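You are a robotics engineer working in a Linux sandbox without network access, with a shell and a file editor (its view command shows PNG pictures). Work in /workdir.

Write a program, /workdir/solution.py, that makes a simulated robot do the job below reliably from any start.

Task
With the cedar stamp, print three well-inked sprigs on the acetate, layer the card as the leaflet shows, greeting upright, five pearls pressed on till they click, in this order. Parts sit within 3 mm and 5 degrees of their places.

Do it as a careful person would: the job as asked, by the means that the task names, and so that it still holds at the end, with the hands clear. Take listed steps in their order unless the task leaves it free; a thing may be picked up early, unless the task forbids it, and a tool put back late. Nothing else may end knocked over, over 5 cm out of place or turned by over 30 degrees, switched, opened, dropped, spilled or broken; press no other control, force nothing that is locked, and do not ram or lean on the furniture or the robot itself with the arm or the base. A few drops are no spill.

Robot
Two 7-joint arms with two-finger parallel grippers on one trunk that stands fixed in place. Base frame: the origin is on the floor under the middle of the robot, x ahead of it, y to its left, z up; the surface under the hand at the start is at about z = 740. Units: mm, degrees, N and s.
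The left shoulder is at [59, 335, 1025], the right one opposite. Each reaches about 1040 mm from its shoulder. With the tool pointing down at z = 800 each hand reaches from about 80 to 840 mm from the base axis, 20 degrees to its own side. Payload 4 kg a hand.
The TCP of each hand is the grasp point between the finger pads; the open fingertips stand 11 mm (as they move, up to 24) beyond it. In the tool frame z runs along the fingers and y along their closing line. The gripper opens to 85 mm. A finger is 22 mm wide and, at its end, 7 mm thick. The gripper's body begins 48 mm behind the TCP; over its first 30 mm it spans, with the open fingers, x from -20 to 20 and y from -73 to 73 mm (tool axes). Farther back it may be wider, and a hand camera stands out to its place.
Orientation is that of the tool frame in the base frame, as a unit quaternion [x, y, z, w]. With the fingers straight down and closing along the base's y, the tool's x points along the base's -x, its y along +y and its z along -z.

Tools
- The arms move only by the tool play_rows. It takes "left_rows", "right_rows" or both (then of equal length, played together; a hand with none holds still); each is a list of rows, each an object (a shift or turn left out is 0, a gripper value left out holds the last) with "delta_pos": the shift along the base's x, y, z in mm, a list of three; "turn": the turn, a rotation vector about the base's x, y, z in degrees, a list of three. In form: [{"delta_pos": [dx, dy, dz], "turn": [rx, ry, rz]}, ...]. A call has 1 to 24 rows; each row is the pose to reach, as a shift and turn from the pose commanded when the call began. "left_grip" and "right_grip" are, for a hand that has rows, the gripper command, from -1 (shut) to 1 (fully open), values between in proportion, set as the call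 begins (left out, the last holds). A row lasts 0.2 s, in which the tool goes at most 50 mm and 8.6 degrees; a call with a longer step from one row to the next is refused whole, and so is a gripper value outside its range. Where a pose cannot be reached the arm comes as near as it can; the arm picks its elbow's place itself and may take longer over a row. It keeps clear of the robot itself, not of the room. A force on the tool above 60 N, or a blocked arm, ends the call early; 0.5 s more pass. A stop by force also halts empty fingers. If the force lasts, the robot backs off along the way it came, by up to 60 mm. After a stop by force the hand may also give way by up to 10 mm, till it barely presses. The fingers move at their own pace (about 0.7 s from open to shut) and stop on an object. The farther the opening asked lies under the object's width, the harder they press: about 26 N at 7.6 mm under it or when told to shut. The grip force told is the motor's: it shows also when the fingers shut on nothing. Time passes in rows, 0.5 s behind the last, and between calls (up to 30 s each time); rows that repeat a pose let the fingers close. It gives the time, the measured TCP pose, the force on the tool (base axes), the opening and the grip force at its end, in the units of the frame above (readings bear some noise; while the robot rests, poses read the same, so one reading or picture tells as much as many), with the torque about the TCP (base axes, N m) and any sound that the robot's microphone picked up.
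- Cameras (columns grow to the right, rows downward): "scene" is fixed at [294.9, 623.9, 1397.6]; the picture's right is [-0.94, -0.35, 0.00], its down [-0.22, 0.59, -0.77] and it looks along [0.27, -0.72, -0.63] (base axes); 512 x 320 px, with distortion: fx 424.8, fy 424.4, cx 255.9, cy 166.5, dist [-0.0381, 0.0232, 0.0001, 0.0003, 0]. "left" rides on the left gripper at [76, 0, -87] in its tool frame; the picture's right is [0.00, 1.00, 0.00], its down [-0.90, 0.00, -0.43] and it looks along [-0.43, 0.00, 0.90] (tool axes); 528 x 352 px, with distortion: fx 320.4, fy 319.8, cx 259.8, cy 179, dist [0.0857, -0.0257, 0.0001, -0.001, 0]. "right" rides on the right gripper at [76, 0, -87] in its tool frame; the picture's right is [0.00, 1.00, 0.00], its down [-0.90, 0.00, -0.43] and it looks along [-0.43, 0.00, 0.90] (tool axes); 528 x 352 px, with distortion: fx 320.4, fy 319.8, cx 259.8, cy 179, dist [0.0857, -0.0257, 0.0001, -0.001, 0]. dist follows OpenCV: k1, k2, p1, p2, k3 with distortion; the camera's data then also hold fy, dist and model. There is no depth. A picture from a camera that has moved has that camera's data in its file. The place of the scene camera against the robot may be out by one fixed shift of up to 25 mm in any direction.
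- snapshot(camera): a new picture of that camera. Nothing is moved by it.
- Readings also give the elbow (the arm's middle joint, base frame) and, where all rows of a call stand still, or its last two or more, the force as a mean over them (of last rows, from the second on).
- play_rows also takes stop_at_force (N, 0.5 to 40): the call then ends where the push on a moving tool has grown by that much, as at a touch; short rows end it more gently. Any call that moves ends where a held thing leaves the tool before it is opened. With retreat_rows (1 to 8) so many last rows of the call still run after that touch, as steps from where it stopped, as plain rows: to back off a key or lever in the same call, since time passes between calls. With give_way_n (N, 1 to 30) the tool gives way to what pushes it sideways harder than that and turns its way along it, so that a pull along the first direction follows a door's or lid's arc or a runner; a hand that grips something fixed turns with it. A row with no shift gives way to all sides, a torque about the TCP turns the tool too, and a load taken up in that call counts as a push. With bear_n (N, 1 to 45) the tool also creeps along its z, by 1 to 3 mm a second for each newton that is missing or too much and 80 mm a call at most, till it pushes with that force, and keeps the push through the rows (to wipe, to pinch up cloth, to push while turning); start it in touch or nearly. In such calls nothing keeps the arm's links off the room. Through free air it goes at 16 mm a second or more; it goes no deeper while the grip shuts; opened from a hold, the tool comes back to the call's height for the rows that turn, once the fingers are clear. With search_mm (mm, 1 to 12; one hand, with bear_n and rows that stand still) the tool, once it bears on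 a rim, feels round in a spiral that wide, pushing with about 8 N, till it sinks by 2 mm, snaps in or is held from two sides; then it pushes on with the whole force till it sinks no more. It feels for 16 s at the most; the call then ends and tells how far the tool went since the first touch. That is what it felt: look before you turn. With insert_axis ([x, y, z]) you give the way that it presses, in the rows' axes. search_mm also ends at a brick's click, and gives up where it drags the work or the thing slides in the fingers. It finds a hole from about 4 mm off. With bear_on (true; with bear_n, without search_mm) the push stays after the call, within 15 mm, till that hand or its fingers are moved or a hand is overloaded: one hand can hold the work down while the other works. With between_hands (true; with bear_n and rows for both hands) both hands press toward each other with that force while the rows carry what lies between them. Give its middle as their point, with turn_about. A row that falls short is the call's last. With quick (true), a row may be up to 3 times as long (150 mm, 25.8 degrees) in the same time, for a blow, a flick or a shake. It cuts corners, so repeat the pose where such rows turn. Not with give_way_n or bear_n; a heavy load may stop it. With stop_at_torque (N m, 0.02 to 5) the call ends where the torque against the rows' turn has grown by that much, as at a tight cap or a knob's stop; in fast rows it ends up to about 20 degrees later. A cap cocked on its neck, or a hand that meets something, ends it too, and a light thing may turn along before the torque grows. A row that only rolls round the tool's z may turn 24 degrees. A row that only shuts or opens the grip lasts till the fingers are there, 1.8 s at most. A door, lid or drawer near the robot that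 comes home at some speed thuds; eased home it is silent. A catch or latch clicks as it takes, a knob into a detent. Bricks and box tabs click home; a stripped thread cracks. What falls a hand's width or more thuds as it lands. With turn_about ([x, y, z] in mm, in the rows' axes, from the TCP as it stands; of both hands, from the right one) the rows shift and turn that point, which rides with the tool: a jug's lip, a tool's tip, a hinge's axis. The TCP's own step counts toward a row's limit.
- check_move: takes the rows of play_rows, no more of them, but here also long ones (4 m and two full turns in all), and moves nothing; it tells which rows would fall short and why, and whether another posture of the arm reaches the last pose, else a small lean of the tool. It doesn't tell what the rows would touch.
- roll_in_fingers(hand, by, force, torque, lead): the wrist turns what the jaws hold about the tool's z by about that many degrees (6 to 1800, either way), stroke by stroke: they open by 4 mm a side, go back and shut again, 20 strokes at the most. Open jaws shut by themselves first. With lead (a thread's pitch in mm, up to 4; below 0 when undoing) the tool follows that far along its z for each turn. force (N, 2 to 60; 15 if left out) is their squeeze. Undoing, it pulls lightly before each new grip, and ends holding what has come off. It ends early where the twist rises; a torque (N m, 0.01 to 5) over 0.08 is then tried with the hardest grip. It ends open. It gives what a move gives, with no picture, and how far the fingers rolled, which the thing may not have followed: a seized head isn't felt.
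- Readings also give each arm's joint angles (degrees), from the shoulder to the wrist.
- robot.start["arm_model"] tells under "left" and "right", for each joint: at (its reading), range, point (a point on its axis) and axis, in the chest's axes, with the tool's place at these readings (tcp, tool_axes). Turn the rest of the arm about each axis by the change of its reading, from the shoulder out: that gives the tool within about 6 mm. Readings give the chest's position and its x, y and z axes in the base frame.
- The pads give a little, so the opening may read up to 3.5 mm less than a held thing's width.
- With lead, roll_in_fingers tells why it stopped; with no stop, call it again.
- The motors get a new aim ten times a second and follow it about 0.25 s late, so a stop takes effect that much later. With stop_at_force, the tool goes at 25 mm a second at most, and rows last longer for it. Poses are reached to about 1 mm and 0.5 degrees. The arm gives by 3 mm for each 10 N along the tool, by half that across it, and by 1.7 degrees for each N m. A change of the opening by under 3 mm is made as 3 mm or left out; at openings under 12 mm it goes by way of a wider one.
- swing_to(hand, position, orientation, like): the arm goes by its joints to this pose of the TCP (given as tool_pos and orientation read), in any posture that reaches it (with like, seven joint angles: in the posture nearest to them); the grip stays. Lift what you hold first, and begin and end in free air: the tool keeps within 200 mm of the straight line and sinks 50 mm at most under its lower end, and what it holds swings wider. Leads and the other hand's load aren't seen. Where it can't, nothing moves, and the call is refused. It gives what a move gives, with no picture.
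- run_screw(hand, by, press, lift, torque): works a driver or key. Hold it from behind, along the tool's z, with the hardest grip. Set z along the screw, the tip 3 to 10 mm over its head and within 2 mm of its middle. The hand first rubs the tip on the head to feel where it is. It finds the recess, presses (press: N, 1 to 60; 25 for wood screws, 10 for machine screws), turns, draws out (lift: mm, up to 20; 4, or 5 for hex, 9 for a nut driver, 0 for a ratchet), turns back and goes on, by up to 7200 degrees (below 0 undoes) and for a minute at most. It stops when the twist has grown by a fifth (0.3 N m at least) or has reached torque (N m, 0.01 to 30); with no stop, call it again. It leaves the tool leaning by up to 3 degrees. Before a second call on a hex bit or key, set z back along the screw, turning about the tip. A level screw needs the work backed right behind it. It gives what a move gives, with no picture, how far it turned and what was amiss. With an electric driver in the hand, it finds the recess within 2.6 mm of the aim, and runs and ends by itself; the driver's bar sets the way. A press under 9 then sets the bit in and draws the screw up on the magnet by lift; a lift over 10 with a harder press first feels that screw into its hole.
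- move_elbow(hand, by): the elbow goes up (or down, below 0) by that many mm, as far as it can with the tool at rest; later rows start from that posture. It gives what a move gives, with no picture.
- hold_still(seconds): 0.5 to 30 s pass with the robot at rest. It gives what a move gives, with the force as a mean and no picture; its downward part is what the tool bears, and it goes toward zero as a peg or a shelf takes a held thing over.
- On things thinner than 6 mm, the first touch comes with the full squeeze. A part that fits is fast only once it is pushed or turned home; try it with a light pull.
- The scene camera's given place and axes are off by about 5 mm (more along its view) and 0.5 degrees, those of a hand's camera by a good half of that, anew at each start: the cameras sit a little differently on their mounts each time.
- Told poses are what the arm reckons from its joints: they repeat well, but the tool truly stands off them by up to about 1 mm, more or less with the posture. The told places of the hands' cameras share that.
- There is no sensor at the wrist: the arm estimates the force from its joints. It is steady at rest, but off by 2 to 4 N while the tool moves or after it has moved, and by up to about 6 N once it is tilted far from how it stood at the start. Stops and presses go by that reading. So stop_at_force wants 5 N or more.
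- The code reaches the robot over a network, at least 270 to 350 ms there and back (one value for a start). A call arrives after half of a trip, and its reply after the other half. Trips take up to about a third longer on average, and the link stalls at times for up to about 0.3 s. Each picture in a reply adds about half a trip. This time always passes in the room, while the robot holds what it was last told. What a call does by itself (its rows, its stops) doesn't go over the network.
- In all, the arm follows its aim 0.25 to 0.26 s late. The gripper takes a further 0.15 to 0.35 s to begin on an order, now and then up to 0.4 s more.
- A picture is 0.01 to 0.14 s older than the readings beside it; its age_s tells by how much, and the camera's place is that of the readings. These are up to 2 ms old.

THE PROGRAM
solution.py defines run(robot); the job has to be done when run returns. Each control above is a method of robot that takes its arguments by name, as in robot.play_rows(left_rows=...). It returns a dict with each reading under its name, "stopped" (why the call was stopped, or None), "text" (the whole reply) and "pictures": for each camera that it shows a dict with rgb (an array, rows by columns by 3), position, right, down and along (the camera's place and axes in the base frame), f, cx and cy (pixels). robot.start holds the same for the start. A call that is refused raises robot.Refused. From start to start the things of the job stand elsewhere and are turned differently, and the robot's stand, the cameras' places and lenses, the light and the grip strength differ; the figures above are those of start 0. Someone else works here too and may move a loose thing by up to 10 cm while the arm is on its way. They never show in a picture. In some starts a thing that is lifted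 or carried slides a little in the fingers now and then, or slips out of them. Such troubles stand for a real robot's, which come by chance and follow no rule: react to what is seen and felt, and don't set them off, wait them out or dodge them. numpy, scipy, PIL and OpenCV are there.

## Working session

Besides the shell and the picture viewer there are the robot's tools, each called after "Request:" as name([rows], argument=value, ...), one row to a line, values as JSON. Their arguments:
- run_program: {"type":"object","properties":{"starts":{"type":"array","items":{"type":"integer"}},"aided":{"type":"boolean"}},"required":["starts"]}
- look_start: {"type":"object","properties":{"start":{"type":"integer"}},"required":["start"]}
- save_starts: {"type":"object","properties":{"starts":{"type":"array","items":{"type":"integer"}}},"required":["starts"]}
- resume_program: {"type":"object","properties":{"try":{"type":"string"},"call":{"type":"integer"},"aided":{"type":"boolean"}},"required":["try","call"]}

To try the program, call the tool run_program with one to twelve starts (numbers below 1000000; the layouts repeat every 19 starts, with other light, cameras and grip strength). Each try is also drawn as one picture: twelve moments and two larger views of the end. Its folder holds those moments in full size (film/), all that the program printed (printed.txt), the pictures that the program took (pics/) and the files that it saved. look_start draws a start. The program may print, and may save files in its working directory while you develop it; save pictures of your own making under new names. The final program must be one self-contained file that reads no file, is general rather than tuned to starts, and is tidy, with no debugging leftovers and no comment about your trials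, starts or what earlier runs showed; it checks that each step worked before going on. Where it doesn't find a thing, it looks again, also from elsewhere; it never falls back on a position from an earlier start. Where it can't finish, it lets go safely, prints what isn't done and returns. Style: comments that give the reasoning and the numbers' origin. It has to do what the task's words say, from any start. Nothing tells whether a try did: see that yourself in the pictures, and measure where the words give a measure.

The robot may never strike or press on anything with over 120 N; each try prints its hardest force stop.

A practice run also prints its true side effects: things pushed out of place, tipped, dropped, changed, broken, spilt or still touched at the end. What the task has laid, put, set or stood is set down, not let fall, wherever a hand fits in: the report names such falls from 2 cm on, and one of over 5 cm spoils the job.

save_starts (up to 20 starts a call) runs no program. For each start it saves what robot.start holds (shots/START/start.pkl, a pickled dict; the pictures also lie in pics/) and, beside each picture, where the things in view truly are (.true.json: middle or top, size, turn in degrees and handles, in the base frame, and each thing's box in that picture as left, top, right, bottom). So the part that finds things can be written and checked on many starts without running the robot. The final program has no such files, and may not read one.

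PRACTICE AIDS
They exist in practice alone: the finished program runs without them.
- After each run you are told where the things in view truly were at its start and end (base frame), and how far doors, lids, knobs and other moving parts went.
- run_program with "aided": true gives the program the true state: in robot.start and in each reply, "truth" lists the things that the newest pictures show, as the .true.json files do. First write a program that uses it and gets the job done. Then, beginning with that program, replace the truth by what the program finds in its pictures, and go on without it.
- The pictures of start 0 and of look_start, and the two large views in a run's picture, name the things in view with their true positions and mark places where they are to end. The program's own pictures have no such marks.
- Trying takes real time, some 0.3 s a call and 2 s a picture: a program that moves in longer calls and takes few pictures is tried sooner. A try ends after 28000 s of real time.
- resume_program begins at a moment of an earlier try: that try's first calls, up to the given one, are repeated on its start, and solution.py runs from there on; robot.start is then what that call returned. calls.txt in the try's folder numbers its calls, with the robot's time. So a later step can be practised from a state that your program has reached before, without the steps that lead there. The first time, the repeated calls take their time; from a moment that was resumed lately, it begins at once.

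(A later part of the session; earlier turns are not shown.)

```bash
cd /workdir && cat src/e.py
```

```text
# ---------------------------------------------------------------- the job

# From the leaflet, bottom layer first: x on the card, and the height of the underside.
LAYERS = [(GREEN_BAND, 52.5, 0), (RED_BAND, -46.5, 0), (WINDOW, 0, 5), (GOLD_FRAME, 0, 14),
          (HOLLY, 56, 18), (GREETING, -56, 18)]
PINS = PEGS[:2] + [(56, 0)] + PEGS[2:]  # the third is the holly's own
# The leaflet draws the sprigs at (25, +-26), turned by 127 degrees, and at (-9, 0). There the
# stamp's block would land on the window's rim; these are the nearest places that leave it
# 2 mm, and that keep the prints as far apart as drawn.
SPRIGS = [(23, 21.3, -106), (-13, 0, 0), (23, -21.3, 106)]
FILM, FELT = 1, 10                      # the film's top over the window's underside; the felt's over the tin
BOARD_HALF, WALL_X = (175, 310), 165    # the board and its rear wall, from the card's middle
HOVER = 55                              # from this far over a grip the camera sees the whole thing
# Where else to try when a hole misses its peg: rings round the aim, finer than the play.
RETRIES = [(0, 0)] * 2 + [(radius * np.cos(angle), radius * np.sin(angle))
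                          for radius, count in ((0.7, 4), (1.4, 8)) for angle in np.arange(count) * 2 * np.pi / count]


@dataclass(eq=False)
class Thing:
    shape: Slab
    frame: np.ndarray   # where it was last seen
    known: bool = False


def grips_on(shape):
    """Yields (x, y, yaw, width, cost) for the ways to take a shape from above."""
    if shape is PEARL:
        for yaw in range(0, 360, 15):
            yield 0, 0, yaw, 2 * PEARL_RADIUS, 0
    elif shape is STAMP:
        for yaw in (0, 180):
            yield 0, 0, yaw, 2 * shape.half_y, 0
    else:  # across a band, or across one of a frame's four rims; at the middle it hangs level
        middle, width = ((shape.half_x + shape.window) / 2, shape.half_x - shape.window) if shape.window else (0, 2 * shape.half_x)
        for rim, along, yaw in itertools.product(range(4 if shape.window else 1), (0, -9, 9, -18, 18), (-90, 90)):
            x, y, _ = carry(pose(yaw=90 * rim), (middle, along, 0))
            yield x, y, yaw + 90 * rim, width, abs(along) / 15 + rim % 2 / 2


class Job:
    def __init__(self, robot):
        self.arms = [Arm(robot, "left"), Arm(robot, "right")]
        self.card = pose(620, 0, 740 + BOARD_THICK + CARD_THICK)  # only where to look first
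        self.notes = None
        self.things, self.to_do = [], ["the sprigs"] + [f"the {shape.name}" for shape, *_ in LAYERS] + ["the pearls"]

    def run(self):
        self.get_bearings()
        self.print_sprigs()
        self.done()
        for layer in LAYERS:
            self.lay(*layer)
            self.done()
        self.set_pearls()
        self.done()

    def done(self):
        print("done:", self.to_do.pop(0))

    # ---- looking

    @property
    def board(self):
        return self.card[2, 3] - CARD_THICK

    def floor(self, x, y):
        on_board = in_box(carry(inv(self.card), (x, y, 0)), 0, 0, *BOARD_HALF)
        return self.board - (0 if on_board else BOARD_THICK)

    def thing(self, shape):
        return next(thing for thing in self.things if thing.shape is shape)

    def take_over(self, arm):
        """One arm works at a time; the other waits at its side."""
        for other in self.arms:
            if other is not arm:
                other.park()

    def view_from(self, arm, station):
        self.take_over(arm)
        arm.travel(station, self.board + 100, 85)
        return arm.look()

    def get_bearings(self):
        for arm in self.arms:
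            arm.unfold()
        views = []
        for arm in self.arms:  # two pictures of each half of the table
            pair = [self.view_from(arm, pose(620, arm.side * 200, 980, arm.side * 90)),
                    self.view_from(arm, pose(640, arm.side * 150, 980, 180, 10))]
            arm.camera.learn_wood(pair)
            views += pair
        card = Thing(CARD, self.card)
        if not any(self.spot(card, picture, 300) for picture in views[::-1]):
            self.search(card)
        self.card = levelled(card.frame)
        for arm in self.arms[::-1]:
            self.calibrate_on_card(arm)
        for shape in [STAMP, PAD] + [layer[0] for layer in LAYERS] + [PEARL] * len(PINS):
            thing = Thing(shape, levelled(self.card, self.board + shape.thick + 3))
            any(self.spot(thing, picture, 550) for picture in views)
            self.things.append(thing)

    def calibrate_on_card(self, arm):
        """The cameras sit up to 6 mm off their told places. Four views of the pegs give that
        error, a touch gives the card's height, and the pictures give its printed notes."""
        for height in (100, 115):
            pictures, fits = [], []
            for yaw in (270, 180, 90, 30):
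                picture = self.view_from(arm, self.card @ pose(z=height, yaw=arm.side * yaw) @ pose(8))
                for fit in itertools.islice(recognise(picture, CARD, self.card, 30, self.floor), 1):
                    pictures.append(picture)
                    fits.append(fit)
            if len(fits) < 3:
                continue
            over = levelled(fits[-1].frame) @ pose(z=tip_length(0), yaw=arm.side * 90)
            arm.move(shifted(over, z=45), opening=0)
            arm.move(shifted(over, z=11))
            if arm.lower(shifted(over, z=-11)):
                raise Trouble("the card is not where it was seen")
            top = arm.pose[2, 3] - tip_length(0)
            arm.rise(70, 25)
            card = calibrate(pictures, fits, top)
            if card.match > 0.75:
                self.card = card.frame
                frames = [fit_outline([picture], CARD, self.card, np.array([1, 1, 1, 0.1, 0.1, 1]), (2, 1.5, 1)).frame
                          for picture in pictures]
                arm.camera.notes = Pattern.learn(pictures, frames, 58, 62, 11)
                return
        raise Trouble(f"the {arm.name} camera cannot make out the card's pegs")

    def spot(self, thing, picture, span, seen=0.6):
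        """Updates a thing's pose from a picture; False if the picture does not show it."""
        fits = recognise(picture, thing.shape, thing.frame, span, self.floor, seen)
        if thing.shape is PEARL:  # the nearest that is neither on the card nor one of the others
            others = [other.frame for other in self.things if other.shape is PEARL and other.known and other is not thing]
            fits = sorted((fit for fit in fits if all(gap(fit.frame, other)[0] > 13 for other in others) and not self.on_pin(fit.frame, picture)),
                          key=lambda fit: gap(fit.frame, thing.frame)[0])
        for fit in fits:
            thing.frame = levelled(fit.frame) if tilt_of(fit.frame) < 2 else fit.frame
            thing.known = True
            return True
        return False

    def on_pin(self, pearl, picture):
        there = picture.at_height(pearl, self.card[2, 3] + SHOULDER + PEARL_HIGH)
        return norm(carry(inv(self.card), there[:3, 3])[:2] - PINS, axis=1).min() < 9

    def search(self, thing):
        """Looks along the table, first near where a thing was last, then from the other side."""
        thing.known = False
        for turn in (90, 270):
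            for y in sorted(self.card[1, 3] + np.arange(-440, 441, 110), key=lambda y: abs(y - thing.frame[1, 3])):
                arm = self.arms[int(y < 0)]
                station = pose(self.card[0, 3], y, self.board + 180, arm.side * turn)
                if np.isfinite(arm.strain(station)) and self.spot(thing, self.view_from(arm, station), 650):
                    return
        raise Trouble(f"the {thing.shape.name} is nowhere to be seen")

    def track_card(self, picture):
        """The card has 1 mm of play in its nest, so its notes are read anew before each step."""
        fit = picture.camera.notes.fit(picture, levelled(self.card), np.array([2, 2, 1, 0.1, 0.1, 1]))
        if fit.seen > 0.06:
            self.card = fit.frame
        return fit.seen > 0.06

    def measure_hold(self, arm, picture):
        """Updates the held thing's pose in the hand; False if it cannot be made out."""
        shape, expected = arm.held, picture.hand @ arm.hold
        best = Fit(expected, 0.0, 0.0)
        # The pads leave it free to slide along x and z and to turn about y.
        for x, z, pitch in [(0, 0, 0)] + list(itertools.product((0, -6, 6), (0, -5), (0, -7, 7, -15, 15)))[1:]:
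            middle = pose(z=-tip_length(arm.opening) + 3)
            guess = picture.hand @ middle @ pose(x, 0, z, 0, pitch) @ inv(middle) @ arm.hold
            if shape is STAMP:
                fit = self.label.fit(picture, guess, np.array([3, 1, 3, 1, 3, 2]))
            elif shape is PEARL:
                fit = fit_outline([picture], shape, guess, np.array([2, 2, 0.7, 0.3, 0.3, 0.1]), (3, 1.5, 1))
            else:
                fit = fit_outline([picture], shape, guess, np.array([4, 4, 2, 2, 2, 3]), (4, 2, 1, 1))
            if fit.match > best.match and fit.seen > 0.2:
                best = fit
            if best.match > 0.8:
                break
        if best.match > 0.6:
            arm.hold = inv(picture.hand) @ best.frame
        return best.match > 0.6

    # ---- taking and putting down

    def plan(self, thing, choices):
        """The best arm and grip for a thing. Each choice is a list of poses that the thing has
        to be taken to. Returns the arm, the hand's pose on the thing, the width and the choice.

        The far row is out of reach with the fingers straight down, so the hand may lean. A
        lean about the closing line keeps the pads upright; any other is a last resort.
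        """
        shape, options = thing.shape, []
        floor = self.floor(*thing.frame[:2, 3]) - thing.frame[2, 3]
        # The tips over the underside: clear of the window's rim when printing, of the top
        # bands under a pearl, and of the film. A band is covered over its whole edge.
        lift = {STAMP: 12, PEARL: 2, WINDOW: 2.3}.get(shape)
        rolls = (0,) if shape in (PEARL, STAMP) else (0, -5, 5, -10, 10)
        for (x, y, yaw, width, cost), lean, roll in itertools.product(grips_on(shape), range(-24, 25, 4), rolls):
            corner = 9 * abs(np.sin(np.radians(lean))) + width / 2 * abs(np.sin(np.radians(roll)))
            z = lift + corner - shape.thick if lift else max(-shape.thick - 0.5, floor + 0.7 + corner)
            options.append((pose(x, y, z, yaw, lean, roll) @ pose(z=tip_length(width)), width, cost + abs(lean) / 8 + abs(roll) / 1.5))
        grips, widths, costs = map(np.array, zip(*options))
        costs = costs + self.crowding(thing, thing.frame @ grips, widths[0])
        best = (np.inf,)
        for arm, choice in itertools.product(self.arms, choices):
            total = costs + arm.strain(shifted(thing.frame @ grips, z=HOVER)) + sum(arm.strain(shifted(goal @ grips, z=25)) for goal in choice)
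            if shape is PEARL:  # with the camera over the card, to read its notes
                eyes = choice[0] @ grips @ arm.camera.on_hand
                total = total + norm(eyes[:, :2, 3] - self.card[:2, 3], axis=1) / 60
            if total.min() < best[0]:
                best = total.min(), arm, grips[total.argmin()], widths[0], choice
        return best[1:]

    def crowding(self, thing, hands, width):
        """A cost for hand poses whose open fingers would come down on something else."""
        tips = [(x, side * (width / 2 + y), -tip_length(width), 1) for x in (-11, 0, 11) for side in (-1, 1) for y in (3, 10, 18)]
        points = np.einsum("nij,kj->nki", hands, tips)[..., :3]
        blocked = carry(inv(self.card), points)[..., 0] > WALL_X
        for other in self.things + [Thing(CARD, self.card, True)]:
            if other.known and other is not thing:
                local = carry(inv(other.frame), points)
                blocked |= other.shape.face(local, 2) & (local[..., 2] < (FELT if other.shape is PAD else 0))
        return 4 * blocked.any(1) + 10 * blocked.mean(1)

    def pick(self, thing, choices):
        """Takes a thing and lifts it a little. Returns the arm and the choice of poses."""
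        for _ in range(8):
            if not thing.known:
                self.search(thing)
            plan = self.plan(thing, choices)
            if not plan:
                raise Trouble(f"the {thing.shape.name} lies out of reach")
            arm, grip, width, choice = plan
            self.take_over(arm)
            expected = thing.frame
            arm.travel(shifted(expected @ grip, z=HOVER), self.board + 80, width + 12)
            thing.known = self.spot(thing, arm.look(), 130, 0.45)
            if not thing.known or max(gap(expected, thing.frame)) > 8:
                continue
            target = thing.frame @ grip
            above = shifted(target, z=min(thing.shape.thick + 7, 20))
            arm.move(above, 15)
            arm.settle(above, tolerance=0.6)
            arm.lower(target, 1.5)
            if arm.pose[2, 3] - target[2, 3] < 2.5:  # a tip may stand on a rail, but not on the thing
                arm.grip(0)
                if abs(arm.opening - width) < 4:
                    arm.held, arm.hold = thing.shape, inv(arm.pose) @ thing.frame
                    arm.rise(12, 4)
                    return arm, choice
                arm.grip(width + 12)
            arm.rise(HOVER)
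        raise Trouble(f"the {thing.shape.name} could not be gripped")

    def bring(self, arm, frame, clearance):
        """Carries the held thing to a pose, with its underside that far over the board."""
        target = frame @ inv(arm.hold)
        arm.travel(target, target[2, 3] + self.board + clearance + arm.held.thick - frame[2, 3])

    def put_down(self, arm, thing, frame):
        self.bring(arm, shifted(frame, z=7), 26 if thing.shape is STAMP else 48)
        arm.lower(shifted(frame @ inv(arm.hold), z=-9))
        thing.frame = arm.pose @ arm.hold
        arm.let_go(12)
        arm.rise(HOVER)

    def give_up(self):
        for arm in self.arms:
            if arm.held:
                arm.lower(shifted(arm.pose, z=-70), 2)
                arm.let_go()
                arm.rise(HOVER)

    # ---- printing

    def print_sprigs(self):
        stamp, window, pad = self.thing(STAMP), self.thing(WINDOW), self.thing(PAD)
        left, home = [pose(x, y, FILM + STAMP.thick - WINDOW.thick, yaw) for x, y, yaw in SPRIGS], None
        for _ in range(8):
            for thing in (window, pad):
                if not thing.known:
                    self.search(thing)
            if not stamp.known:
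                self.search(stamp)
            choice = [window.frame @ sprig_pose for sprig_pose in left]
            try:
                arm, _ = self.pick(stamp, [choice if self.plan(stamp, [choice]) else choice[:1]])
                home = stamp.frame if home is None else home
                if self.learn_label(arm):
                    while left and self.ink(arm, pad) and self.press_sprig(arm, window, left[0]):
                        left.pop(0)
                self.put_down(arm, stamp, home)
                if not left:
                    return
            except Dropped as trouble:
                print(trouble)
                stamp.known = False
        raise Trouble("the stamp could not be brought to print")

    def learn_label(self, arm):
        """Measures the stamp in the hand, and keeps its top's picture to notice any sliding."""
        picture = arm.look()
        fit = refine(picture, STAMP, picture.hand @ arm.hold)
        if fit:
            arm.hold = self.first_hold = inv(picture.hand) @ fit.frame
            self.label = Pattern.learn([picture], [fit.frame], 18, 14, 9)
        return bool(fit)

    def aim_stamp(self, arm, thing, place):
        """Brings the stamp to 8 mm over a pose on a thing, looking there for both. Returns the
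        hand's pose at contact, or None if the thing is gone or the stamp has slid too far."""
        for _ in range(3):
            expected = thing.frame
            if not np.isfinite(arm.strain(expected @ place @ inv(arm.hold))):
                return None
            self.bring(arm, shifted(expected @ place, z=16), 26)
            picture = arm.look()
            if not self.measure_hold(arm, picture) or max(gap(self.first_hold, arm.hold)) > 3.5:
                return None
            picture.hide(carry(picture.hand @ arm.hold, list(itertools.product((-21, 21), (-19, 19), (0, -STAMP.thick)))))
            thing.known = self.spot(thing, picture, 130, 0.3)
            if not thing.known:
                return None
            if max(gap(expected, thing.frame)) < 8:
                return thing.frame @ place @ inv(arm.hold)
        return None

    def ink(self, arm, pad):
        """Ink builds up dab by dab; four at 14 N fill the die without blotting it."""
        top = FELT + STAMP.thick
        turns = [pose(z=top, yaw=yaw) for yaw in (0, 90, 180, 270)]
        place = min(turns, key=lambda place: arm.strain(pad.frame @ place @ inv(arm.hold))
                    + abs(arm.angles(pad.frame @ place @ inv(arm.hold))[0] - arm.angles(arm.pose)[0]) / 180)
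        contact = self.aim_stamp(arm, pad, place)
        if contact is None:
            return False
        for along in (-9, -3, 3, 9):
            dab = shifted(contact, *(along * pad.frame[:3, 1]))
            arm.move(shifted(dab, z=5))
            if arm.lower(shifted(dab, z=-4)) or arm.pose[2, 3] - dab[2, 3] > 4:
                pad.known = False
                return False
            arm.bear(14, 1.6)
            arm.rise(13, 7)
        return True

    def press_sprig(self, arm, window, place):
        """One print: 16 N for 4 s is firm, yet under the 22 N that slide the stamp in the fingers."""
        for inward in (0, 0.08):
            contact = self.aim_stamp(arm, window, shifted(place, *(-inward * place[:2, 3])))
            if contact is None:
                return False
            arm.settle(shifted(contact, z=11), tolerance=0.4)
            if arm.lower(shifted(contact, z=-4)):
                break
            if arm.pose[2, 3] - contact[2, 3] < 2:  # on the rim, the block would stand 3 mm higher
                arm.bear(16, 4)
                arm.rise(22, 4)
                return True
        window.known = False
        return False

    # ---- layers

    def lay(self, shape, x, level):
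        thing = self.thing(shape)
        for _ in range(5):
            try:
                arm, _ = self.pick(thing, [[self.card @ pose(x, 0, level + shape.thick)]])
                origin = thing.frame
                if not self.thread(arm, x, level):
                    self.put_down(arm, thing, origin)
                    continue
            except Dropped as trouble:
                print(trouble)
                thing.known = False
                continue
            thing.frame = arm.pose @ arm.hold
            arm.let_go()
            arm.rise(HOVER)
            if self.is_seated(arm.look(), thing, pose(x, 0, level + shape.thick)):
                return
        raise Trouble(f"the {shape.name} does not go down on its pegs")

    def thread(self, arm, x, level):
        """Lowers the held layer over its pegs. A hole that is more than its play off catches on
        the peg's shoulder; the layer is then lifted, measured again and tried a little aside."""
        shape = arm.held

        def at(height, aside=(0, 0)):
            return self.card @ pose(x + aside[0], aside[1], height + shape.thick)

        self.bring(arm, at(PIN_TOP + 6), CARD_THICK + PIN_TOP + 8)
        for aside in RETRIES:
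            picture = arm.look()
            if not (self.measure_hold(arm, picture) and self.track_card(picture)):
                return False
            to_hand, holes = inv(arm.hold), carry(arm.hold, [(*hole, 0) for hole in shape.holes])
            arm.settle(at(PIN_TOP + 4, aside) @ to_hand, holes, 0.5)
            if arm.lower(at(SHOULDER + 2.5, aside) @ to_hand):
                arm.settle(at(SHOULDER + 2.5, aside) @ to_hand, holes)
                if arm.lower(at(SHOULDER - 3.5, aside) @ to_hand, 0.8) and self.is_past_shoulders(arm):
                    arm.lower(shifted(arm.pose, z=at(level - 1.5)[2, 3] - (arm.pose @ arm.hold)[2, 3]))
                    if (arm.pose @ arm.hold)[2, 3] - at(level)[2, 3] < 3.5:  # a fingertip may land first
                        return True
            arm.rise(at(PIN_TOP + 6)[2, 3] - (arm.pose @ arm.hold)[2, 3], 3)
        return False

    def is_past_shoulders(self, arm):
        """A caught layer may tip in the fingers before the arm feels it, so its holes are looked at."""
        self.measure_hold(arm, arm.look())
        holes = carry(inv(self.card) @ arm.pose @ arm.hold, [(*hole, -arm.held.thick) for hole in arm.held.holes])
        return holes[:, 2].max() < SHOULDER - 1.2

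    def is_seated(self, picture, thing, place):
        self.track_card(picture)
        fit = fit_outline([picture], thing.shape, self.card @ place, np.array([2, 2, 3, 2, 2, 2]), (3, 1.5, 1))
        if fit.match > 0.55:
            thing.frame = fit.frame
        return fit.match > 0.55 and max(gap(self.card @ place, fit.frame)) < 3

    # ---- pearls

    def set_pearls(self):
        pearls, missing = [thing for thing in self.things if thing.shape is PEARL], 0
        holly = inv(self.card) @ self.thing(HOLLY).frame
        for x, y in PINS:
            # Far pearls go to far pins, which need about the same lean of the hand.
            pearl = max(pearls, key=lambda thing: (thing.known, thing.frame[0, 3] * (1 if x > 0 else -1) - abs(thing.frame[1, 3] - self.card[1, 3]) / 9))
            pearls.remove(pearl)
            try:
                self.set_pearl(pearl, pose(*((x, y) if y else holly[:2, 3]), SHOULDER + PEARL_HIGH))
            except Trouble as trouble:
                print(trouble)
                self.give_up()
                missing += 1
        if missing:
            raise Trouble(f"{missing} of the pearls are not on")

    def set_pearl(self, pearl, place):
        for _ in range(5):
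            try:
                arm, (goal,) = self.pick(pearl, [[self.card @ place @ pose(yaw=yaw)] for yaw in range(0, 360, 15)])
                origin, turned = pearl.frame, place @ pose(yaw=yaw_of(goal) - yaw_of(self.card))
                if self.press_pearl(arm, turned):
                    pearl.frame = self.card @ place
                    arm.let_go()
                    arm.rise(HOVER)
                    return
                self.put_down(arm, pearl, origin)
            except Dropped as trouble:
                print(trouble)
                pearl.known = False
        raise Trouble("a pearl does not click onto its pin")

    def press_pearl(self, arm, place):
        """A pearl slides freely over its pin and clicks at 6 to 10 N. Off centre it stands on
        the pin's tip, 8 mm higher; it is then tried a little aside."""
        rise = PIN_TOP - SHOULDER

        def hand_at(height, aside=(0, 0)):
            return self.card @ pose(*aside, height) @ place @ inv(arm.hold)

        self.bring(arm, self.card @ pose(z=rise + 6) @ place, 48)
        for aside in RETRIES:
            picture = arm.look()
            self.measure_hold(arm, picture)
            self.track_card(picture)
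            arm.settle(hand_at(rise + 3, aside), [arm.hold[:3, 3]])
            arm.heard = ""
            arm.lower(hand_at(-2, aside), 0.8)
            if arm.pose[2, 3] - hand_at(0)[2, 3] < rise / 2:
                for force in (13, 19, 26):
                    arm.lower(shifted(arm.pose, z=-force / 2), 0.6, force)
                    if "snap" in arm.heard or "click" in arm.heard:
                        return True
            arm.rise(hand_at(rise + 6)[2, 3] - arm.pose[2, 3], 4)
        return False


def run(robot):
    job = Job(robot)
    try:
        job.run()
    except (Trouble, robot.Refused) as trouble:
        print(f"{trouble}; not done: {', '.join(job.to_do)}")
        job.give_up()
    for arm in job.arms:
        arm.park()
```

```bash
cd /workdir && cat dev/hook.py build.sh && ls runs/013_start0 | head -20 && cat runs/013_start0/printed.txt && grep -v '  \. ' runs/013_start0/dev.log | cut -c1-230
```

```text
# ======================= development wrapper
import pickle as _pk, time as _time, traceback as _tb
np.set_printoptions(suppress=True, precision=2, linewidth=200)
_log = open('dev.log', 'w'); _st = {'n': 0, 'truth': None, 'calls': 0, 'clock': 0}
def _L(*a): print(f"[{_st['calls']} t{_st['clock']:.0f}]", *a, file=_log, flush=True)
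_KEY = {'card back':'card back','green band':'green spacer','red band':'red ribbon','acetate window':'acetate','gold frame':'gold','holly band':'holly','greeting band':'greeting','stamp':'stamp','ink pad':'ink pad','pearl':'pearl'}
def _tr(shape, T):
    c = [t for t in _st['truth'] or [] if _KEY[shape.name] in t['name']]
    if not c: return ''
    t = min(c, key=lambda t: norm(np.array(t['centre'][:2]) - T[:2, 3]))
    return f"TRUE {t['centre']} y{t['yaw']+90} t{t['tilt']} z{t['foot_top_z']}"
class _R:
    def __init__(s, r): s.r = r; s.start = r.start; s.Refused = r.Refused
    def __getattr__(s, k):
        def f(**kw):
            o = getattr(s.r, k)(**kw); _st['calls'] += 1
            if o.get('truth'): _st['truth'] = o['truth']
            _st['clock'] = o.get('clock', _st['clock']); _st['o'] = o
            if k == 'play_rows':
                h = 'left' if 'left_rows' in kw else 'right'
                ex = [l[:150] for l in o['text'].split('\n') if not l.startswith(('left_', 'right_', 'chest', 'clock')) and 'joints allow' not in l]
                _L('  .', h[0], len(kw[h + '_rows']), {a: b for a, b in kw.items() if 'rows' not in a} or '', o[h + '_tool_pos'], 'F', o[h + '_contact_force'], 'w', o[h + '_grip_width'], o[h + '_finger_force'], 'J7', o[h + '_joint angles'][6], ex or '')
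            return o
        return f
_look = Arm.look
def _look2(s):
    p = _look(s); _st['n'] += 1
    _pk.dump({'data': _st['o']['pictures'][s.name], 'arm': s.name, 'tcp': s.pose[:3, 3], 'w': s.opening, 'cam': (s.camera.on_hand, s.camera.error, s.camera.wood), 'held': s.held and s.held.name, 'hold': s.hold, 'truth': _st['o'].get('truth'), 'card': _st['job'].card}, open(f"p{_st['n']:03d}.pkl", 'wb'))
    _L('look', _st['n'], s.name); return p
Arm.look = _look2
def _wrap(cls, name, after):
    g = getattr(cls, name)
    def f(s, *a, **k):
        _st['job'] = s if cls is Job else _st['job']; r = g(s, *a, **k); m = after(s, r, *a, **k)
        if m: _L(name, m)
        return r
    setattr(cls, name, f)
_last = {}
def _keep(name, owner=None):
    g = getattr(owner, name) if owner else globals()[name]
    def f(*a, **k):
        r = g(*a, **k); _last[name] = r; _last['n' + name] = _last.get('n' + name, 0) + 1; return r
    setattr(owner, name, f) if owner else globals().__setitem__(name, f)
_keep('fit_outline'); _keep('fit', Pattern)
def _q(n): f = _last.get(n); return f'm{f.match:.2f} s{f.seen:.2f}' if f else ''
def _v(T): return np.r_[T[:3, 3], Rotation.from_matrix(T[:3, :3]).as_euler('ZYX', degrees=True)]
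_wrap(Job, 'get_bearings', lambda s, r: str([(t.shape.name) for t in s.things if not t.known]) + ' unknown')
_wrap(Job, 'view_from', lambda s, r, *a: None)
_wrap(Job, 'spot', lambda s, r, th, p, span, *a: (r or span < 200) and f"{th.shape.name} {r} {_v(th.frame)} {_q('fit' if th.shape is STAMP else 'fit_outline')} {_tr(th.shape, th.frame)}")
_wrap(Job, 'calibrate_on_card', lambda s, r, arm: f"{arm.name} err {arm.camera.error} card {_v(s.card)} wood {np.exp(arm.camera.wood)} spots {len(arm.camera.notes.spots)}")
_wrap(Job, 'track_card', lambda s, r, p: f"{r} {_v(s.card)} {_q('fit')}")
_wrap(Job, 'measure_hold', lambda s, r, arm, p: f"{arm.held.name} {r} {_v(arm.hold)} {_q('fit' if arm.held is STAMP else 'fit_outline')} n{_last.get('nfit_outline')} at {_v(p.hand @ arm.hold)[:4]} {_tr(arm.held, p.hand @ arm.hold)}")
_wrap(Job, 'plan', lambda s, r, th, c: r and f"{th.shape.name} {r[0].name} {_v(r[1])}")
_wrap(Job, 'pick', lambda s, r, th, c: f"{th.shape.name} hold {_v(r[0].hold)}")
_wrap(Job, 'is_seated', lambda s, r, p, th, pl: f"{th.shape.name} {r} {_v(inv(s.card @ pl) @ th.frame)} {_q('fit_outline')} {_tr(th.shape, th.frame)}")
for _n in ('is_past_shoulders', 'thread', 'press_pearl', 'ink', 'press_sprig', 'learn_label'): _wrap(Job, _n, lambda s, r, *a: f"=> {r}")
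_wrap(Job, 'search', lambda s, r, th: 'SEARCHED ' + th.shape.name)
_run = run
def run(robot):
    try: _run(_R(robot))
    except Exception: _L(_tb.format_exc()); raise
    _L('END cpu', _time.process_time())
#!/bin/sh
cd /workdir; cat src/[a-g].py > solution.py
[ "$1" = dev ] && cat dev/hook.py >> solution.py
python -c "import ast;ast.parse(open('solution.py').read())" && wc -l solution.py
calls.txt
dev.log
film
film.png
p001.pkl
p002.pkl
p003.pkl
p004.pkl
p005.pkl
p006.pkl
p007.pkl
p008.pkl
p009.pkl
p010.pkl
p011.pkl
p012.pkl
p013.pkl
p014.pkl
p015.pkl
p016.pkl
done: the sprigs
done: the green band
done: the red band
done: the acetate window
done: the gold frame
done: the holly band
done: the greeting band
the left arm cannot get to [734.  38. 829.]
the left arm cannot get to [718. 302. 825.]
2 of the pearls are not on; not done: the pearls
[4 t11] look 1 left
[6 t16] look 2 left
[9 t22] look 3 right
[11 t26] look 4 right
[11 t26] spot card back True [618.29 -90.66 748.96   0.07   0.     0.  ] m0.99 s0.99 TRUE [620.0, -90.0, 764.0] y0.0 t0 z[746.0, 782.0]
[13 t30] look 5 right
[15 t34] look 6 right
[17 t38] look 7 right
[19 t41] look 8 right
[23 t50] calibrate_on_card right err [-1.63  0.06 -1.85 -0.12  0.08  0.1 ] card [621.13 -91.04 750.9   -0.04   0.     0.  ] wood [138.35 122.32  97.83] spots 113
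[27 t61] look 9 left
[29 t65] look 10 left
[31 t69] look 11 left
[33 t72] look 12 left
[37 t82] calibrate_on_card left err [-0.32  1.29  0.84  0.   -0.01 -0.07] card [621.17 -89.47 751.2    0.02   0.     0.  ] wood [142.62 123.1   98.81] spots 123
[37 t82] spot stamp True [671.81 165.06 769.77 -89.76   0.     0.  ] m1.00 s1.00 TRUE [670.0, 165.0, 758.0] y0.0 t0 z[746.0, 770.0]
[37 t82] spot ink pad True [567.03 289.4  745.29  -0.     0.     0.  ] m1.50 s1.00 
[37 t82] spot green band True [ 734.24 -288.23  765.35    0.55   -3.52    1.96] m0.74 s0.94 TRUE [738.0, -290.0, 757.0] y0.0 t0 z[755.0, 760.0]
[37 t82] spot red band True [ 659.54 -291.86  757.73   -0.15    0.      0.  ] m0.74 s1.00 TRUE [660.0, -290.0, 757.0] y0.0 t0 z[755.0, 760.0]
[37 t82] spot acetate window True [540.64 110.16 754.73  -0.03   0.     0.  ] m1.00 s1.00 TRUE [540.0, 110.0, 750.0] y0.0 t0 z[746.0, 755.0]
[37 t82] spot gold frame True [ 539.11 -290.91  758.42   -0.08    0.      0.  ] m1.00 s0.90 TRUE [540.0, -290.0, 757.0] y0.0 t0 z[755.0, 759.0]
[37 t82] spot holly band True [741.48 -90.72 757.53   0.03   0.     0.  ] m1.00 s1.00 TRUE [742.0, -90.0, 761.0] y0.0 t0 z[755.0, 767.0]
[37 t82] spot greeting band True [493.7  -90.42 757.31  -0.62   2.52   0.8 ] m0.98 s0.90 TRUE [495.0, -90.0, 757.0] y0.0 t0 z[755.0, 759.0]
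[37 t82] spot pearl True [722.29 295.06 756.14   0.     0.     0.  ] m0.98 s1.00 TRUE [720.0, 294.0, 748.0] y152.0 t0 z[740.0, 756.0]
[37 t82] spot pearl True [675.86  40.14 762.13   0.     0.     0.  ] m0.88 s1.00 TRUE [675.0, 40.0, 754.0] y0.0 t0 z[746.0, 762.0]
[37 t82] spot pearl True [740.73  40.07 762.12  -0.     0.     0.  ] m0.88 s1.00 TRUE [740.0, 40.0, 754.0] y0.0 t0 z[746.0, 762.0]
[37 t82] spot pearl True [675.94  98.19 762.14   0.     0.     0.  ] m0.88 s1.00 TRUE [675.0, 98.0, 754.0] y0.0 t0 z[746.0, 762.0]
[37 t82] spot pearl True [740.82  97.97 762.12   0.     0.     0.  ] m0.88 s1.00 TRUE [740.0, 98.0, 754.0] y0.0 t0 z[746.0, 762.0]
[37 t82] get_bearings [] unknown
[37 t82] plan stamp left [  0.     0.    11.18 180.     0.     0.  ]
[37 t82] plan stamp left [  0.     0.    11.18 180.     0.     0.  ]
[39 t102] look 13 left
[39 t102] spot stamp True [670.24 163.84 769.69 -89.12   0.     0.  ] m1.00 s1.00 TRUE [670.0, 165.0, 758.0] y0.0 t0 z[746.0, 770.0]
[44 t113] pick stamp hold [  0.18   0.32 -12.02 179.91  -0.33   0.16]
[45 t113] look 14 left
[45 t113] learn_label => True
[48 t118] look 15 left
[48 t118] measure_hold stamp True [   2.28    0.07  -12.44 -179.25   -0.5     0.21] m1.00 s1.00 n129 at [567.87 288.79 795.68 -89.79] TRUE [567.0, 288.0, 784.0] y-1.0 t0 z[772.0, 797.0]
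[48 t118] spot ink pad True [566.2  289.98 744.85  -0.29   0.     0.  ] m1.20 s0.55 TRUE [565.0, 290.0, 748.0] y0.0 t0 z[740.0, 755.0]
[64 t150] ink => True
[68 t154] look 16 left
[68 t154] measure_hold stamp True [   2.29    0.06  -12.45 -179.22   -0.58    0.31] m1.00 s1.00 n130 at [ 563.26  130.88  785.76 -105.98] TRUE [562.0, 130.0, 775.0] y-17.0 t0 z[763.0, 787.0]
[68 t154] spot acetate window True [541.09 109.92 754.53  -0.07   0.     0.  ] m0.99 s0.58 TRUE [540.0, 110.0, 750.0] y0.0 t0 z[746.0, 755.0]
[74 t169] press_sprig => True
[77 t172] look 17 left
[77 t172] measure_hold stamp True [   2.31    0.05  -12.28 -179.19   -0.41    0.12] m1.00 s1.00 n131 at [567.15 290.48 796.35 -90.4 ] TRUE [566.0, 289.0, 785.0] y-1.0 t0 z[772.0, 797.0]
[77 t172] spot ink pad True [569.53 290.58 744.9    0.09   0.     0.  ] m1.25 s0.56 TRUE [568.0, 290.0, 748.0] y0.0 t0 z[740.0, 755.0]
[83 t184] ink => False
[92 t197] look 18 left
[92 t197] spot ink pad True [568.68 290.55 745.3    0.58   0.     0.  ] m1.50 s1.00 TRUE [567.0, 290.0, 748.0] y0.0 t0 z[740.0, 755.0]
[92 t197] search SEARCHED ink pad
[92 t197] plan stamp left [  0.     0.    11.18 180.     0.     0.  ]
[92 t197] plan stamp left [  0.     0.    11.18 180.     0.     0.  ]
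[94 t200] look 19 left
[94 t200] spot stamp True [670.52 163.5  769.66 -88.92   0.     0.  ] m1.00 s1.00 TRUE [669.0, 163.0, 758.0] y0.0 t0 z[746.0, 770.0]
[98 t209] pick stamp hold [ -0.25   0.11 -11.24 179.78   0.24  -0.08]
[99 t209] look 20 left
[99 t209] learn_label => True
[102 t213] look 21 left
[102 t213] measure_hold stamp True [  -0.06    0.03  -11.67 -179.12    0.17   -0.12] m1.00 s1.00 n133 at [568.28 290.43 797.23 -89.35] TRUE [568.0, 289.0, 786.0] y0.0 t0 z[773.0, 798.0]
[102 t213] spot ink pad True [568.27 290.96 745.02   0.3    0.     0.  ] m1.32 s0.57 TRUE [567.0, 290.0, 748.0] y0.0 t0 z[740.0, 755.0]
[108 t224] ink => False
[117 t238] look 22 left
[117 t238] spot ink pad True [568.57 290.36 745.25   0.44   0.     0.  ] m1.50 s1.00 TRUE [567.0, 291.0, 748.0] y1.0 t0 z[740.0, 755.0]
[117 t238] search SEARCHED ink pad
[117 t238] plan stamp left [  0.     0.    11.18 180.     0.     0.  ]
[117 t238] plan stamp left [  0.     0.    11.18 180.     0.     0.  ]
[119 t241] look 23 left
[119 t241] spot stamp True [671.11 163.88 769.7  -88.76   0.     0.  ] m1.00 s1.00 TRUE [670.0, 163.0, 758.0] y0.0 t0 z[746.0, 770.0]
[124 t251] pick stamp hold [  0.91   0.28 -11.9  179.62   0.08  -0.08]
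[125 t251] look 24 left
[125 t251] learn_label => True
[128 t255] look 25 left
[128 t255] measure_hold stamp True [   1.32    0.05  -12.44 -179.19    0.04   -0.05] m1.00 s1.00 n135 at [568.65 290.6  796.26 -89.81] TRUE [568.0, 289.0, 785.0] y-1.0 t0 z[773.0, 797.0]
[128 t255] spot ink pad True [568.51 291.34 744.82   0.29   0.     0.  ] m1.21 s0.57 TRUE [567.0, 291.0, 748.0] y1.0 t0 z[740.0, 755.0]
[144 t286] ink => True
[148 t291] look 26 left
[148 t291] measure_hold stamp True [   1.31    0.05  -12.43 -179.22    0.04   -0.05] m1.00 s1.00 n136 at [528.15 109.59 786.48  -0.1 ] TRUE [528.0, 110.0, 776.0] y89.0 t0 z[763.0, 788.0]
[148 t291] spot acetate window True [540.93 109.84 754.7   -0.07   0.     0.  ] m1.00 s0.67 TRUE [540.0, 110.0, 750.0] y0.0 t0 z[746.0, 755.0]
[154 t306] press_sprig => True
[157 t309] look 27 left
[157 t309] measure_hold stamp True [   1.51    0.05  -12.27 -179.2     0.33   -0.12] m1.00 s1.00 n137 at [567.38 291.16 795.33   0.28] TRUE [568.0, 292.0, 785.0] y89.0 t0 z[773.0, 797.0]
[157 t309] spot ink pad True [568.38 291.24 744.81  -0.14   0.     0.  ] m1.18 s0.62 TRUE [568.0, 291.0, 748.0] y0.0 t0 z[740.0, 755.0]
[173 t340] ink => True
[177 t346] look 28 left
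[177 t346] measure_hold stamp True [   1.42    0.04  -12.17 -179.14    0.23   -0.27] m1.00 s1.00 n138 at [564.28  88.67 787.13 106.48] TRUE [563.0, 89.0, 777.0] y196.0 t0 z[764.0, 789.0]
[177 t346] spot acetate window True [540.74 109.8  754.33  -0.03   0.     0.  ] m0.96 s0.57 TRUE [540.0, 110.0, 750.0] y0.0 t0 z[746.0, 755.0]
[181 t359] press_sprig => True
[188 t375] plan green band right [  0.   0.  18. -90.   0.   0.]
[192 t382] look 29 right
[192 t382] spot green band True [ 737.88 -290.14  760.52   -0.05    0.      0.  ] m0.76 s1.00 TRUE [738.0, -290.0, 757.0] y0.0 t0 z[755.0, 760.0]
[196 t392] pick green band hold [  0.51  -0.34 -17.88  90.11  -0.24  -0.24]
[199 t395] look 30 right
[199 t395] measure_hold green band True [  0.41   0.39 -18.54  89.91   0.12  -0.46] m0.83 s0.74 n142 at [674.46 -88.8  794.76  -0.03] TRUE [674.0, -89.0, 793.0] y0.0 t1 z[790.0, 796.0]
[199 t395] track_card True [620.03 -90.35 750.68  -0.09   0.02  -0.02] m0.88 s0.71
[205 t404] look 31 right
[205 t404] measure_hold green band True [  0.37   0.36 -18.24  89.92   0.17  -0.35] m0.84 s0.74 n143 at [672.81 -90.76 775.66  -0.  ] TRUE [673.0, -91.0, 773.0] y0.0 t1 z[770.0, 776.0]
[205 t404] is_past_shoulders => True
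[206 t410] thread => True
[209 t413] look 32 right
[209 t413] track_card True [620.03 -90.75 751.44  -0.18   0.02  -0.01] m0.90 s0.77
[209 t413] is_seated green band True [ 0.36 -0.06  1.17  0.21  0.05  0.94] m0.92 s1.00 TRUE [673.0, -91.0, 753.0] y0.0 t0 z[751.0, 756.0]
[209 t413] plan red band right [  0.     0.    16.75 -90.     0.     0.  ]
[211 t416] look 33 right
[211 t416] spot red band True [ 659.92 -289.77  759.33   -0.12    0.      0.  ] m0.73 s1.00 TRUE [660.0, -290.0, 757.0] y0.0 t0 z[755.0, 760.0]
[216 t425] pick red band hold [ -0.21  -0.21 -17.07  89.88   0.08  -0.08]
[219 t428] look 34 right
[219 t428] measure_hold red band True [  0.15   0.46 -16.83  89.88   1.72  -0.29] m0.94 s0.73 n147 at [573.7  -91.43 795.27  -0.24] TRUE [573.0, -91.0, 793.0] y0.0 t0 z[791.0, 796.0]
[219 t428] track_card True [620.33 -90.95 750.61  -0.17   0.01  -0.  ] m0.46 s0.37
[237 t451] look 35 right
[237 t451] measure_hold red band True [  0.13   0.53 -16.82  89.86   2.7   -0.19] m0.93 s0.74 n148 at [573.38 -91.85 792.5   -0.13] TRUE [573.0, -92.0, 791.0] y0.0 t1 z[787.0, 794.0]
[237 t451] track_card True [620.33 -90.92 750.6   -0.18   0.01  -0.  ] m0.44 s0.35
[248 t465] look 36 right
[248 t465] measure_hold red band True [  0.18   0.58 -16.63  89.85   3.17  -0.04] m0.95 s0.73 n149 at [573.71 -90.49 775.51  -0.05] TRUE [573.0, -91.0, 773.0] y0.0 t2 z[770.0, 777.0]
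[248 t465] is_past_shoulders => True
[249 t471] thread => True
[252 t474] look 37 right
[252 t474] track_card True [620.22 -90.98 750.22  -0.11   0.02   0.01] m0.58 s0.50
[252 t474] is_seated red band True [-0.37 -0.06 -0.87  0.04  0.16 -0.61] m0.89 s1.00 TRUE [573.0, -90.0, 753.0] y0.0 t0 z[751.0, 756.0]
[252 t474] plan acetate window left [-57.38   0.    17.29  90.     0.     0.  ]
[256 t482] look 38 left
[256 t482] spot acetate window True [541.46 109.9  754.98  -0.09   0.     0.  ] m1.00 s0.83 TRUE [540.0, 110.0, 750.0] y0.0 t0 z[746.0, 755.0]
[260 t490] pick acetate window hold [  0.18 -56.94 -17.4  -89.93   0.08  -0.24]
[264 t495] look 39 left
[264 t495] measure_hold acetate window True [ -0.46 -57.57 -16.96 -90.     0.2   -0.89] m0.89 s0.41 n152 at [620.81 -91.53 796.76  -0.01] TRUE [620.0, -92.0, 792.0] y0.0 t0 z[787.0, 797.0]
[264 t495] track_card True [621.26 -90.44 751.21  -0.13  -0.02   0.01] m0.42 s0.34
[278 t512] look 40 left
[278 t512] measure_hold acetate window True [ -0.52 -57.54 -16.9  -90.     0.29  -0.9 ] m0.91 s0.41 n153 at [621.28 -90.36 779.9   -0.01] TRUE [620.0, -90.0, 775.0] y0.0 t1 z[770.0, 781.0]
[278 t512] is_past_shoulders => True
[279 t517] thread => True
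[282 t520] look 41 left
[282 t520] track_card True [621.24 -90.48 751.1   -0.    -0.01   0.01] m0.47 s0.41
[282 t520] is_seated acetate window True [ 0.72 -0.4  -0.2  -0.08  0.04 -0.07] m0.94 s0.84 TRUE [621.0, -91.0, 760.0] y0.0 t0 z[756.0, 765.0]
[282 t520] plan gold frame right [ 57.38   0.    19.49 -90.     0.     0.  ]
[286 t529] look 42 right
[286 t529] spot gold frame True [ 539.98 -290.5   758.29   -0.08    0.      0.  ] m0.99 s0.91 TRUE [540.0, -290.0, 757.0] y0.0 t0 z[755.0, 759.0]
[290 t537] pick gold frame hold [  0.04 -57.19 -19.39  90.09  -0.08  -0.24]
[294 t541] look 43 right
[294 t541] measure_hold gold frame True [  0.39 -56.91 -19.51  89.93   0.11  -0.63] m0.88 s0.46 n156 at [620.75 -89.88 792.12  -0.26] TRUE [621.0, -90.0, 792.0] y0.0 t0 z[790.0, 794.0]
[294 t541] track_card True [619.77 -90.42 750.19  -0.13   0.01   0.01] m0.40 s0.33
[311 t563] look 44 right
[311 t563] measure_hold gold frame True [  0.33 -56.92 -19.64  89.87   0.17  -0.73] m0.93 s0.46 n157 at [619.7  -89.93 772.89  -0.52] TRUE [619.0, -90.0, 772.0] y0.0 t0 z[769.0, 774.0]
[311 t563] is_past_shoulders => True
[312 t566] thread => True
[315 t569] look 45 right
[315 t569] track_card True [619.8  -89.85 751.04  -0.28   0.    -0.01] m0.46 s0.41
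[315 t569] is_seated gold frame True [-0.46  0.19 -0.79 -0.1   0.18 -0.16] m0.91 s0.89 TRUE [620.0, -90.0, 767.0] y0.0 t0 z[765.0, 769.0]
[315 t569] plan holly band right [  0.    -3.32  19.12 -90.     8.     0.  ]
[317 t571] look 46 right
[317 t571] spot holly band True [742.49 -90.12 758.42  -0.09   0.     0.  ] m1.00 s1.00 TRUE [742.0, -90.0, 761.0] y0.0 t0 z[755.0, 767.0]
[322 t580] pick holly band hold [ -0.89  -0.18 -20.88  90.    -0.09  -7.7 ]
[326 t584] look 47 right
[326 t584] measure_hold holly band True [  8.49   0.58 -27.66  89.95  -0.25  -7.63] m0.32 s0.84 n189 at [677.18 -97.77 783.47  -0.12] TRUE [677.0, -90.0, 794.0] y0.0 t1 z[788.0, 800.0]
[326 t584] track_card True [620.23 -90.07 750.98  -0.29   0.    -0.01] m0.44 s0.33
[343 t607] look 48 right
[343 t607] measure_hold holly band True [  0.34   0.64 -29.96  89.95  -0.09  -5.94] m0.30 s0.85 n219 at [676.82 -81.99 791.17  -0.15] TRUE [676.0, -82.0, 803.0] y0.0 t1 z[797.0, 809.0]
[343 t607] track_card True [620.34 -89.9  751.12  -0.27   0.01  -0.01] m0.42 s0.30
[358 t626] look 49 right
[358 t626] measure_hold holly band True [  8.54   0.58 -28.14  89.93  -0.35  -8.15] m0.32 s0.85 n249 at [676.24 -98.27 775.44  -0.17] TRUE [676.0, -90.0, 786.0] y0.0 t2 z[778.0, 795.0]
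[358 t626] is_past_shoulders => False
[360 t631] look 50 right
[360 t631] measure_hold holly band True [  8.6    0.6  -27.87  89.97  -0.49  -7.8 ] m0.33 s0.85 n279 at [675.96 -98.76 792.01  -0.17] TRUE [676.0, -90.0, 803.0] y0.0 t2 z[795.0, 811.0]
[360 t631] track_card True [619.9  -90.08 750.82  -0.27   0.01  -0.01] m0.44 s0.35
[375 t651] look 51 right
[375 t651] measure_hold holly band True [  0.16   0.57 -28.08  89.91  -0.15  -7.84] m0.31 s0.84 n309 at [676.77 -82.04 777.94  -0.09] TRUE [677.0, -82.0, 788.0] y0.0 t0 z[782.0, 794.0]
[375 t651] is_past_shoulders => False
[377 t655] look 52 right
[377 t655] measure_hold holly band True [  0.13   0.61 -28.15  89.83   0.5   -7.8 ] m0.32 s0.86 n339 at [676.37 -81.89 788.48  -0.07] TRUE [676.0, -82.0, 799.0] y0.0 t0 z[793.0, 805.0]
[377 t655] track_card True [620.12 -89.99 750.74  -0.19   0.01  -0.01] m0.42 s0.29
[393 t676] look 53 right
[393 t676] measure_hold holly band True [  0.15   0.62 -28.05  89.74   1.26  -7.76] m0.36 s0.86 n369 at [677.13 -90.   775.38  -0.55] TRUE [677.0, -90.0, 786.0] y-1.0 t1 z[779.0, 792.0]
[393 t676] is_past_shoulders => True
[394 t679] thread => True
[397 t682] look 54 right
[397 t682] track_card True [619.82 -89.78 750.65  -0.18   0.    -0.  ] m0.45 s0.38
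[397 t682] is_seated holly band True [ 0.84  0.16 -0.97 -0.64  0.55 -0.45] m0.95 s1.00 TRUE [677.0, -90.0, 778.0] y-1.0 t2 z[769.0, 787.0]
[397 t682] plan greeting band left [ 0.    0.   19.35 90.    0.    0.  ]
[400 t691] look 55 left
[400 t691] spot greeting band True [496.35 -90.46 758.89  -0.09   0.     0.  ] m1.00 s1.00 TRUE [495.0, -90.0, 757.0] y0.0 t0 z[755.0, 759.0]
[404 t700] pick greeting band hold [  0.04  -0.5  -19.21 -90.25  -0.16   0.  ]
[407 t702] look 56 left
[407 t702] measure_hold greeting band True [  0.23  -0.25 -19.23 -90.21  -0.59  -0.14] m0.94 s0.75 n373 at [563.4  -90.02 794.27  -0.05] TRUE [562.0, -89.0, 792.0] y0.0 t0 z[790.0, 794.0]
[407 t702] track_card True [621.36 -91.06 751.65  -0.14  -0.     0.03] m0.47 s0.38
[424 t723] look 57 left
[424 t723] measure_hold greeting band True [  0.32  -0.24 -19.06 -90.13  -0.42  -0.14] m0.97 s0.74 n374 at [565.35 -90.95 774.94  -0.25] TRUE [564.0, -91.0, 773.0] y0.0 t0 z[771.0, 775.0]
[424 t723] is_past_shoulders => True
[425 t725] thread => True
[428 t728] look 58 left
[428 t728] track_card True [621.33 -90.18 751.46   0.06   0.     0.01] m0.45 s0.39
[428 t728] is_seated greeting band True [ 0.23 -0.94  0.5  -0.25  0.14 -0.63] m0.99 s1.00 TRUE [564.0, -91.0, 771.0] y0.0 t0 z[769.0, 773.0]
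[428 t728] plan pearl left [   0.      0.      9.98 -150.      0.      0.  ]
[430 t733] look 59 left
[430 t733] spot pearl True [676.42  40.33 762.18   0.     0.     0.  ] m0.84 s0.40 TRUE [675.0, 40.0, 754.0] y0.0 t0 z[746.0, 762.0]
[435 t742] pick pearl hold [ -0.38   0.66  -9.41 149.87  -0.25  -0.05]
[439 t748] look 60 left
[439 t748] measure_hold pearl True [  0.98  -0.15 -10.02 149.87  -0.2   -0.04] m0.95 s0.40 n380 at [565.32 -32.12 804.09 -74.56] TRUE [565.0, -33.0, 797.0] y-72.0 t2 z[788.0, 805.0]
[439 t748] track_card True [621.42 -90.19 751.37   0.07   0.    -0.01] m0.41 s0.20
[444 t758] press_pearl => True
[446 t762] plan pearl left [   0.      0.      9.98 -135.      0.      0.  ]
[448 t765] look 61 left
[448 t765] spot pearl True [676.27  98.44 762.09  -0.     0.     0.  ] m0.92 s1.00 TRUE [675.0, 98.0, 754.0] y0.0 t0 z[746.0, 762.0]
[452 t774] pick pearl hold [  0.22  -0.35  -9.9  135.08   0.38  -0.28]
[456 t779] look 62 left
[456 t779] measure_hold pearl True [  1.42  -0.11 -10.02 135.08   0.38  -0.3 ] m1.00 s0.42 n384 at [ 565.56 -146.97  804.97    0.02] TRUE [565.0, -146.0, 797.0] y0.0 t1 z[789.0, 805.0]
[456 t779] track_card True [621.85 -90.93 751.48   0.06  -0.01   0.01] m0.37 s0.18
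[461 t790] press_pearl => True
[463 t794] plan pearl left [ -6.38  -1.71  11.53  15.   -16.     0.  ]
[464 t797] plan pearl left [ -4.32  -2.49  11.33  30.   -12.     0.  ]
[466 t802] look 63 left
[466 t802] spot pearl True [740.95  97.85 762.22   0.     0.     0.  ] m0.90 s1.00 TRUE [740.0, 98.0, 754.0] y0.0 t0 z[746.0, 762.0]
[470 t811] pick pearl hold [  2.39  -0.26 -12.24 -30.87  10.33  -6.2 ]
[474 t815] look 64 left
[474 t815] measure_hold pearl True [  3.55  -0.05 -12.97 -30.87  10.32  -6.19] m1.00 s0.42 n387 at [678.82 -33.94 803.43 -15.1 ] TRUE [677.0, -35.0, 797.0] y-15.0 t1 z[789.0, 805.0]
[474 t815] track_card True [621.88 -89.9  750.48   0.2    0.02   0.  ] m0.48 s0.24
[483 t830] press_pearl => True
[485 t834] plan pearl left [ -4.1    7.1   11.61 -60.   -20.     0.  ]
[487 t842] END cpu 38.808812158
```

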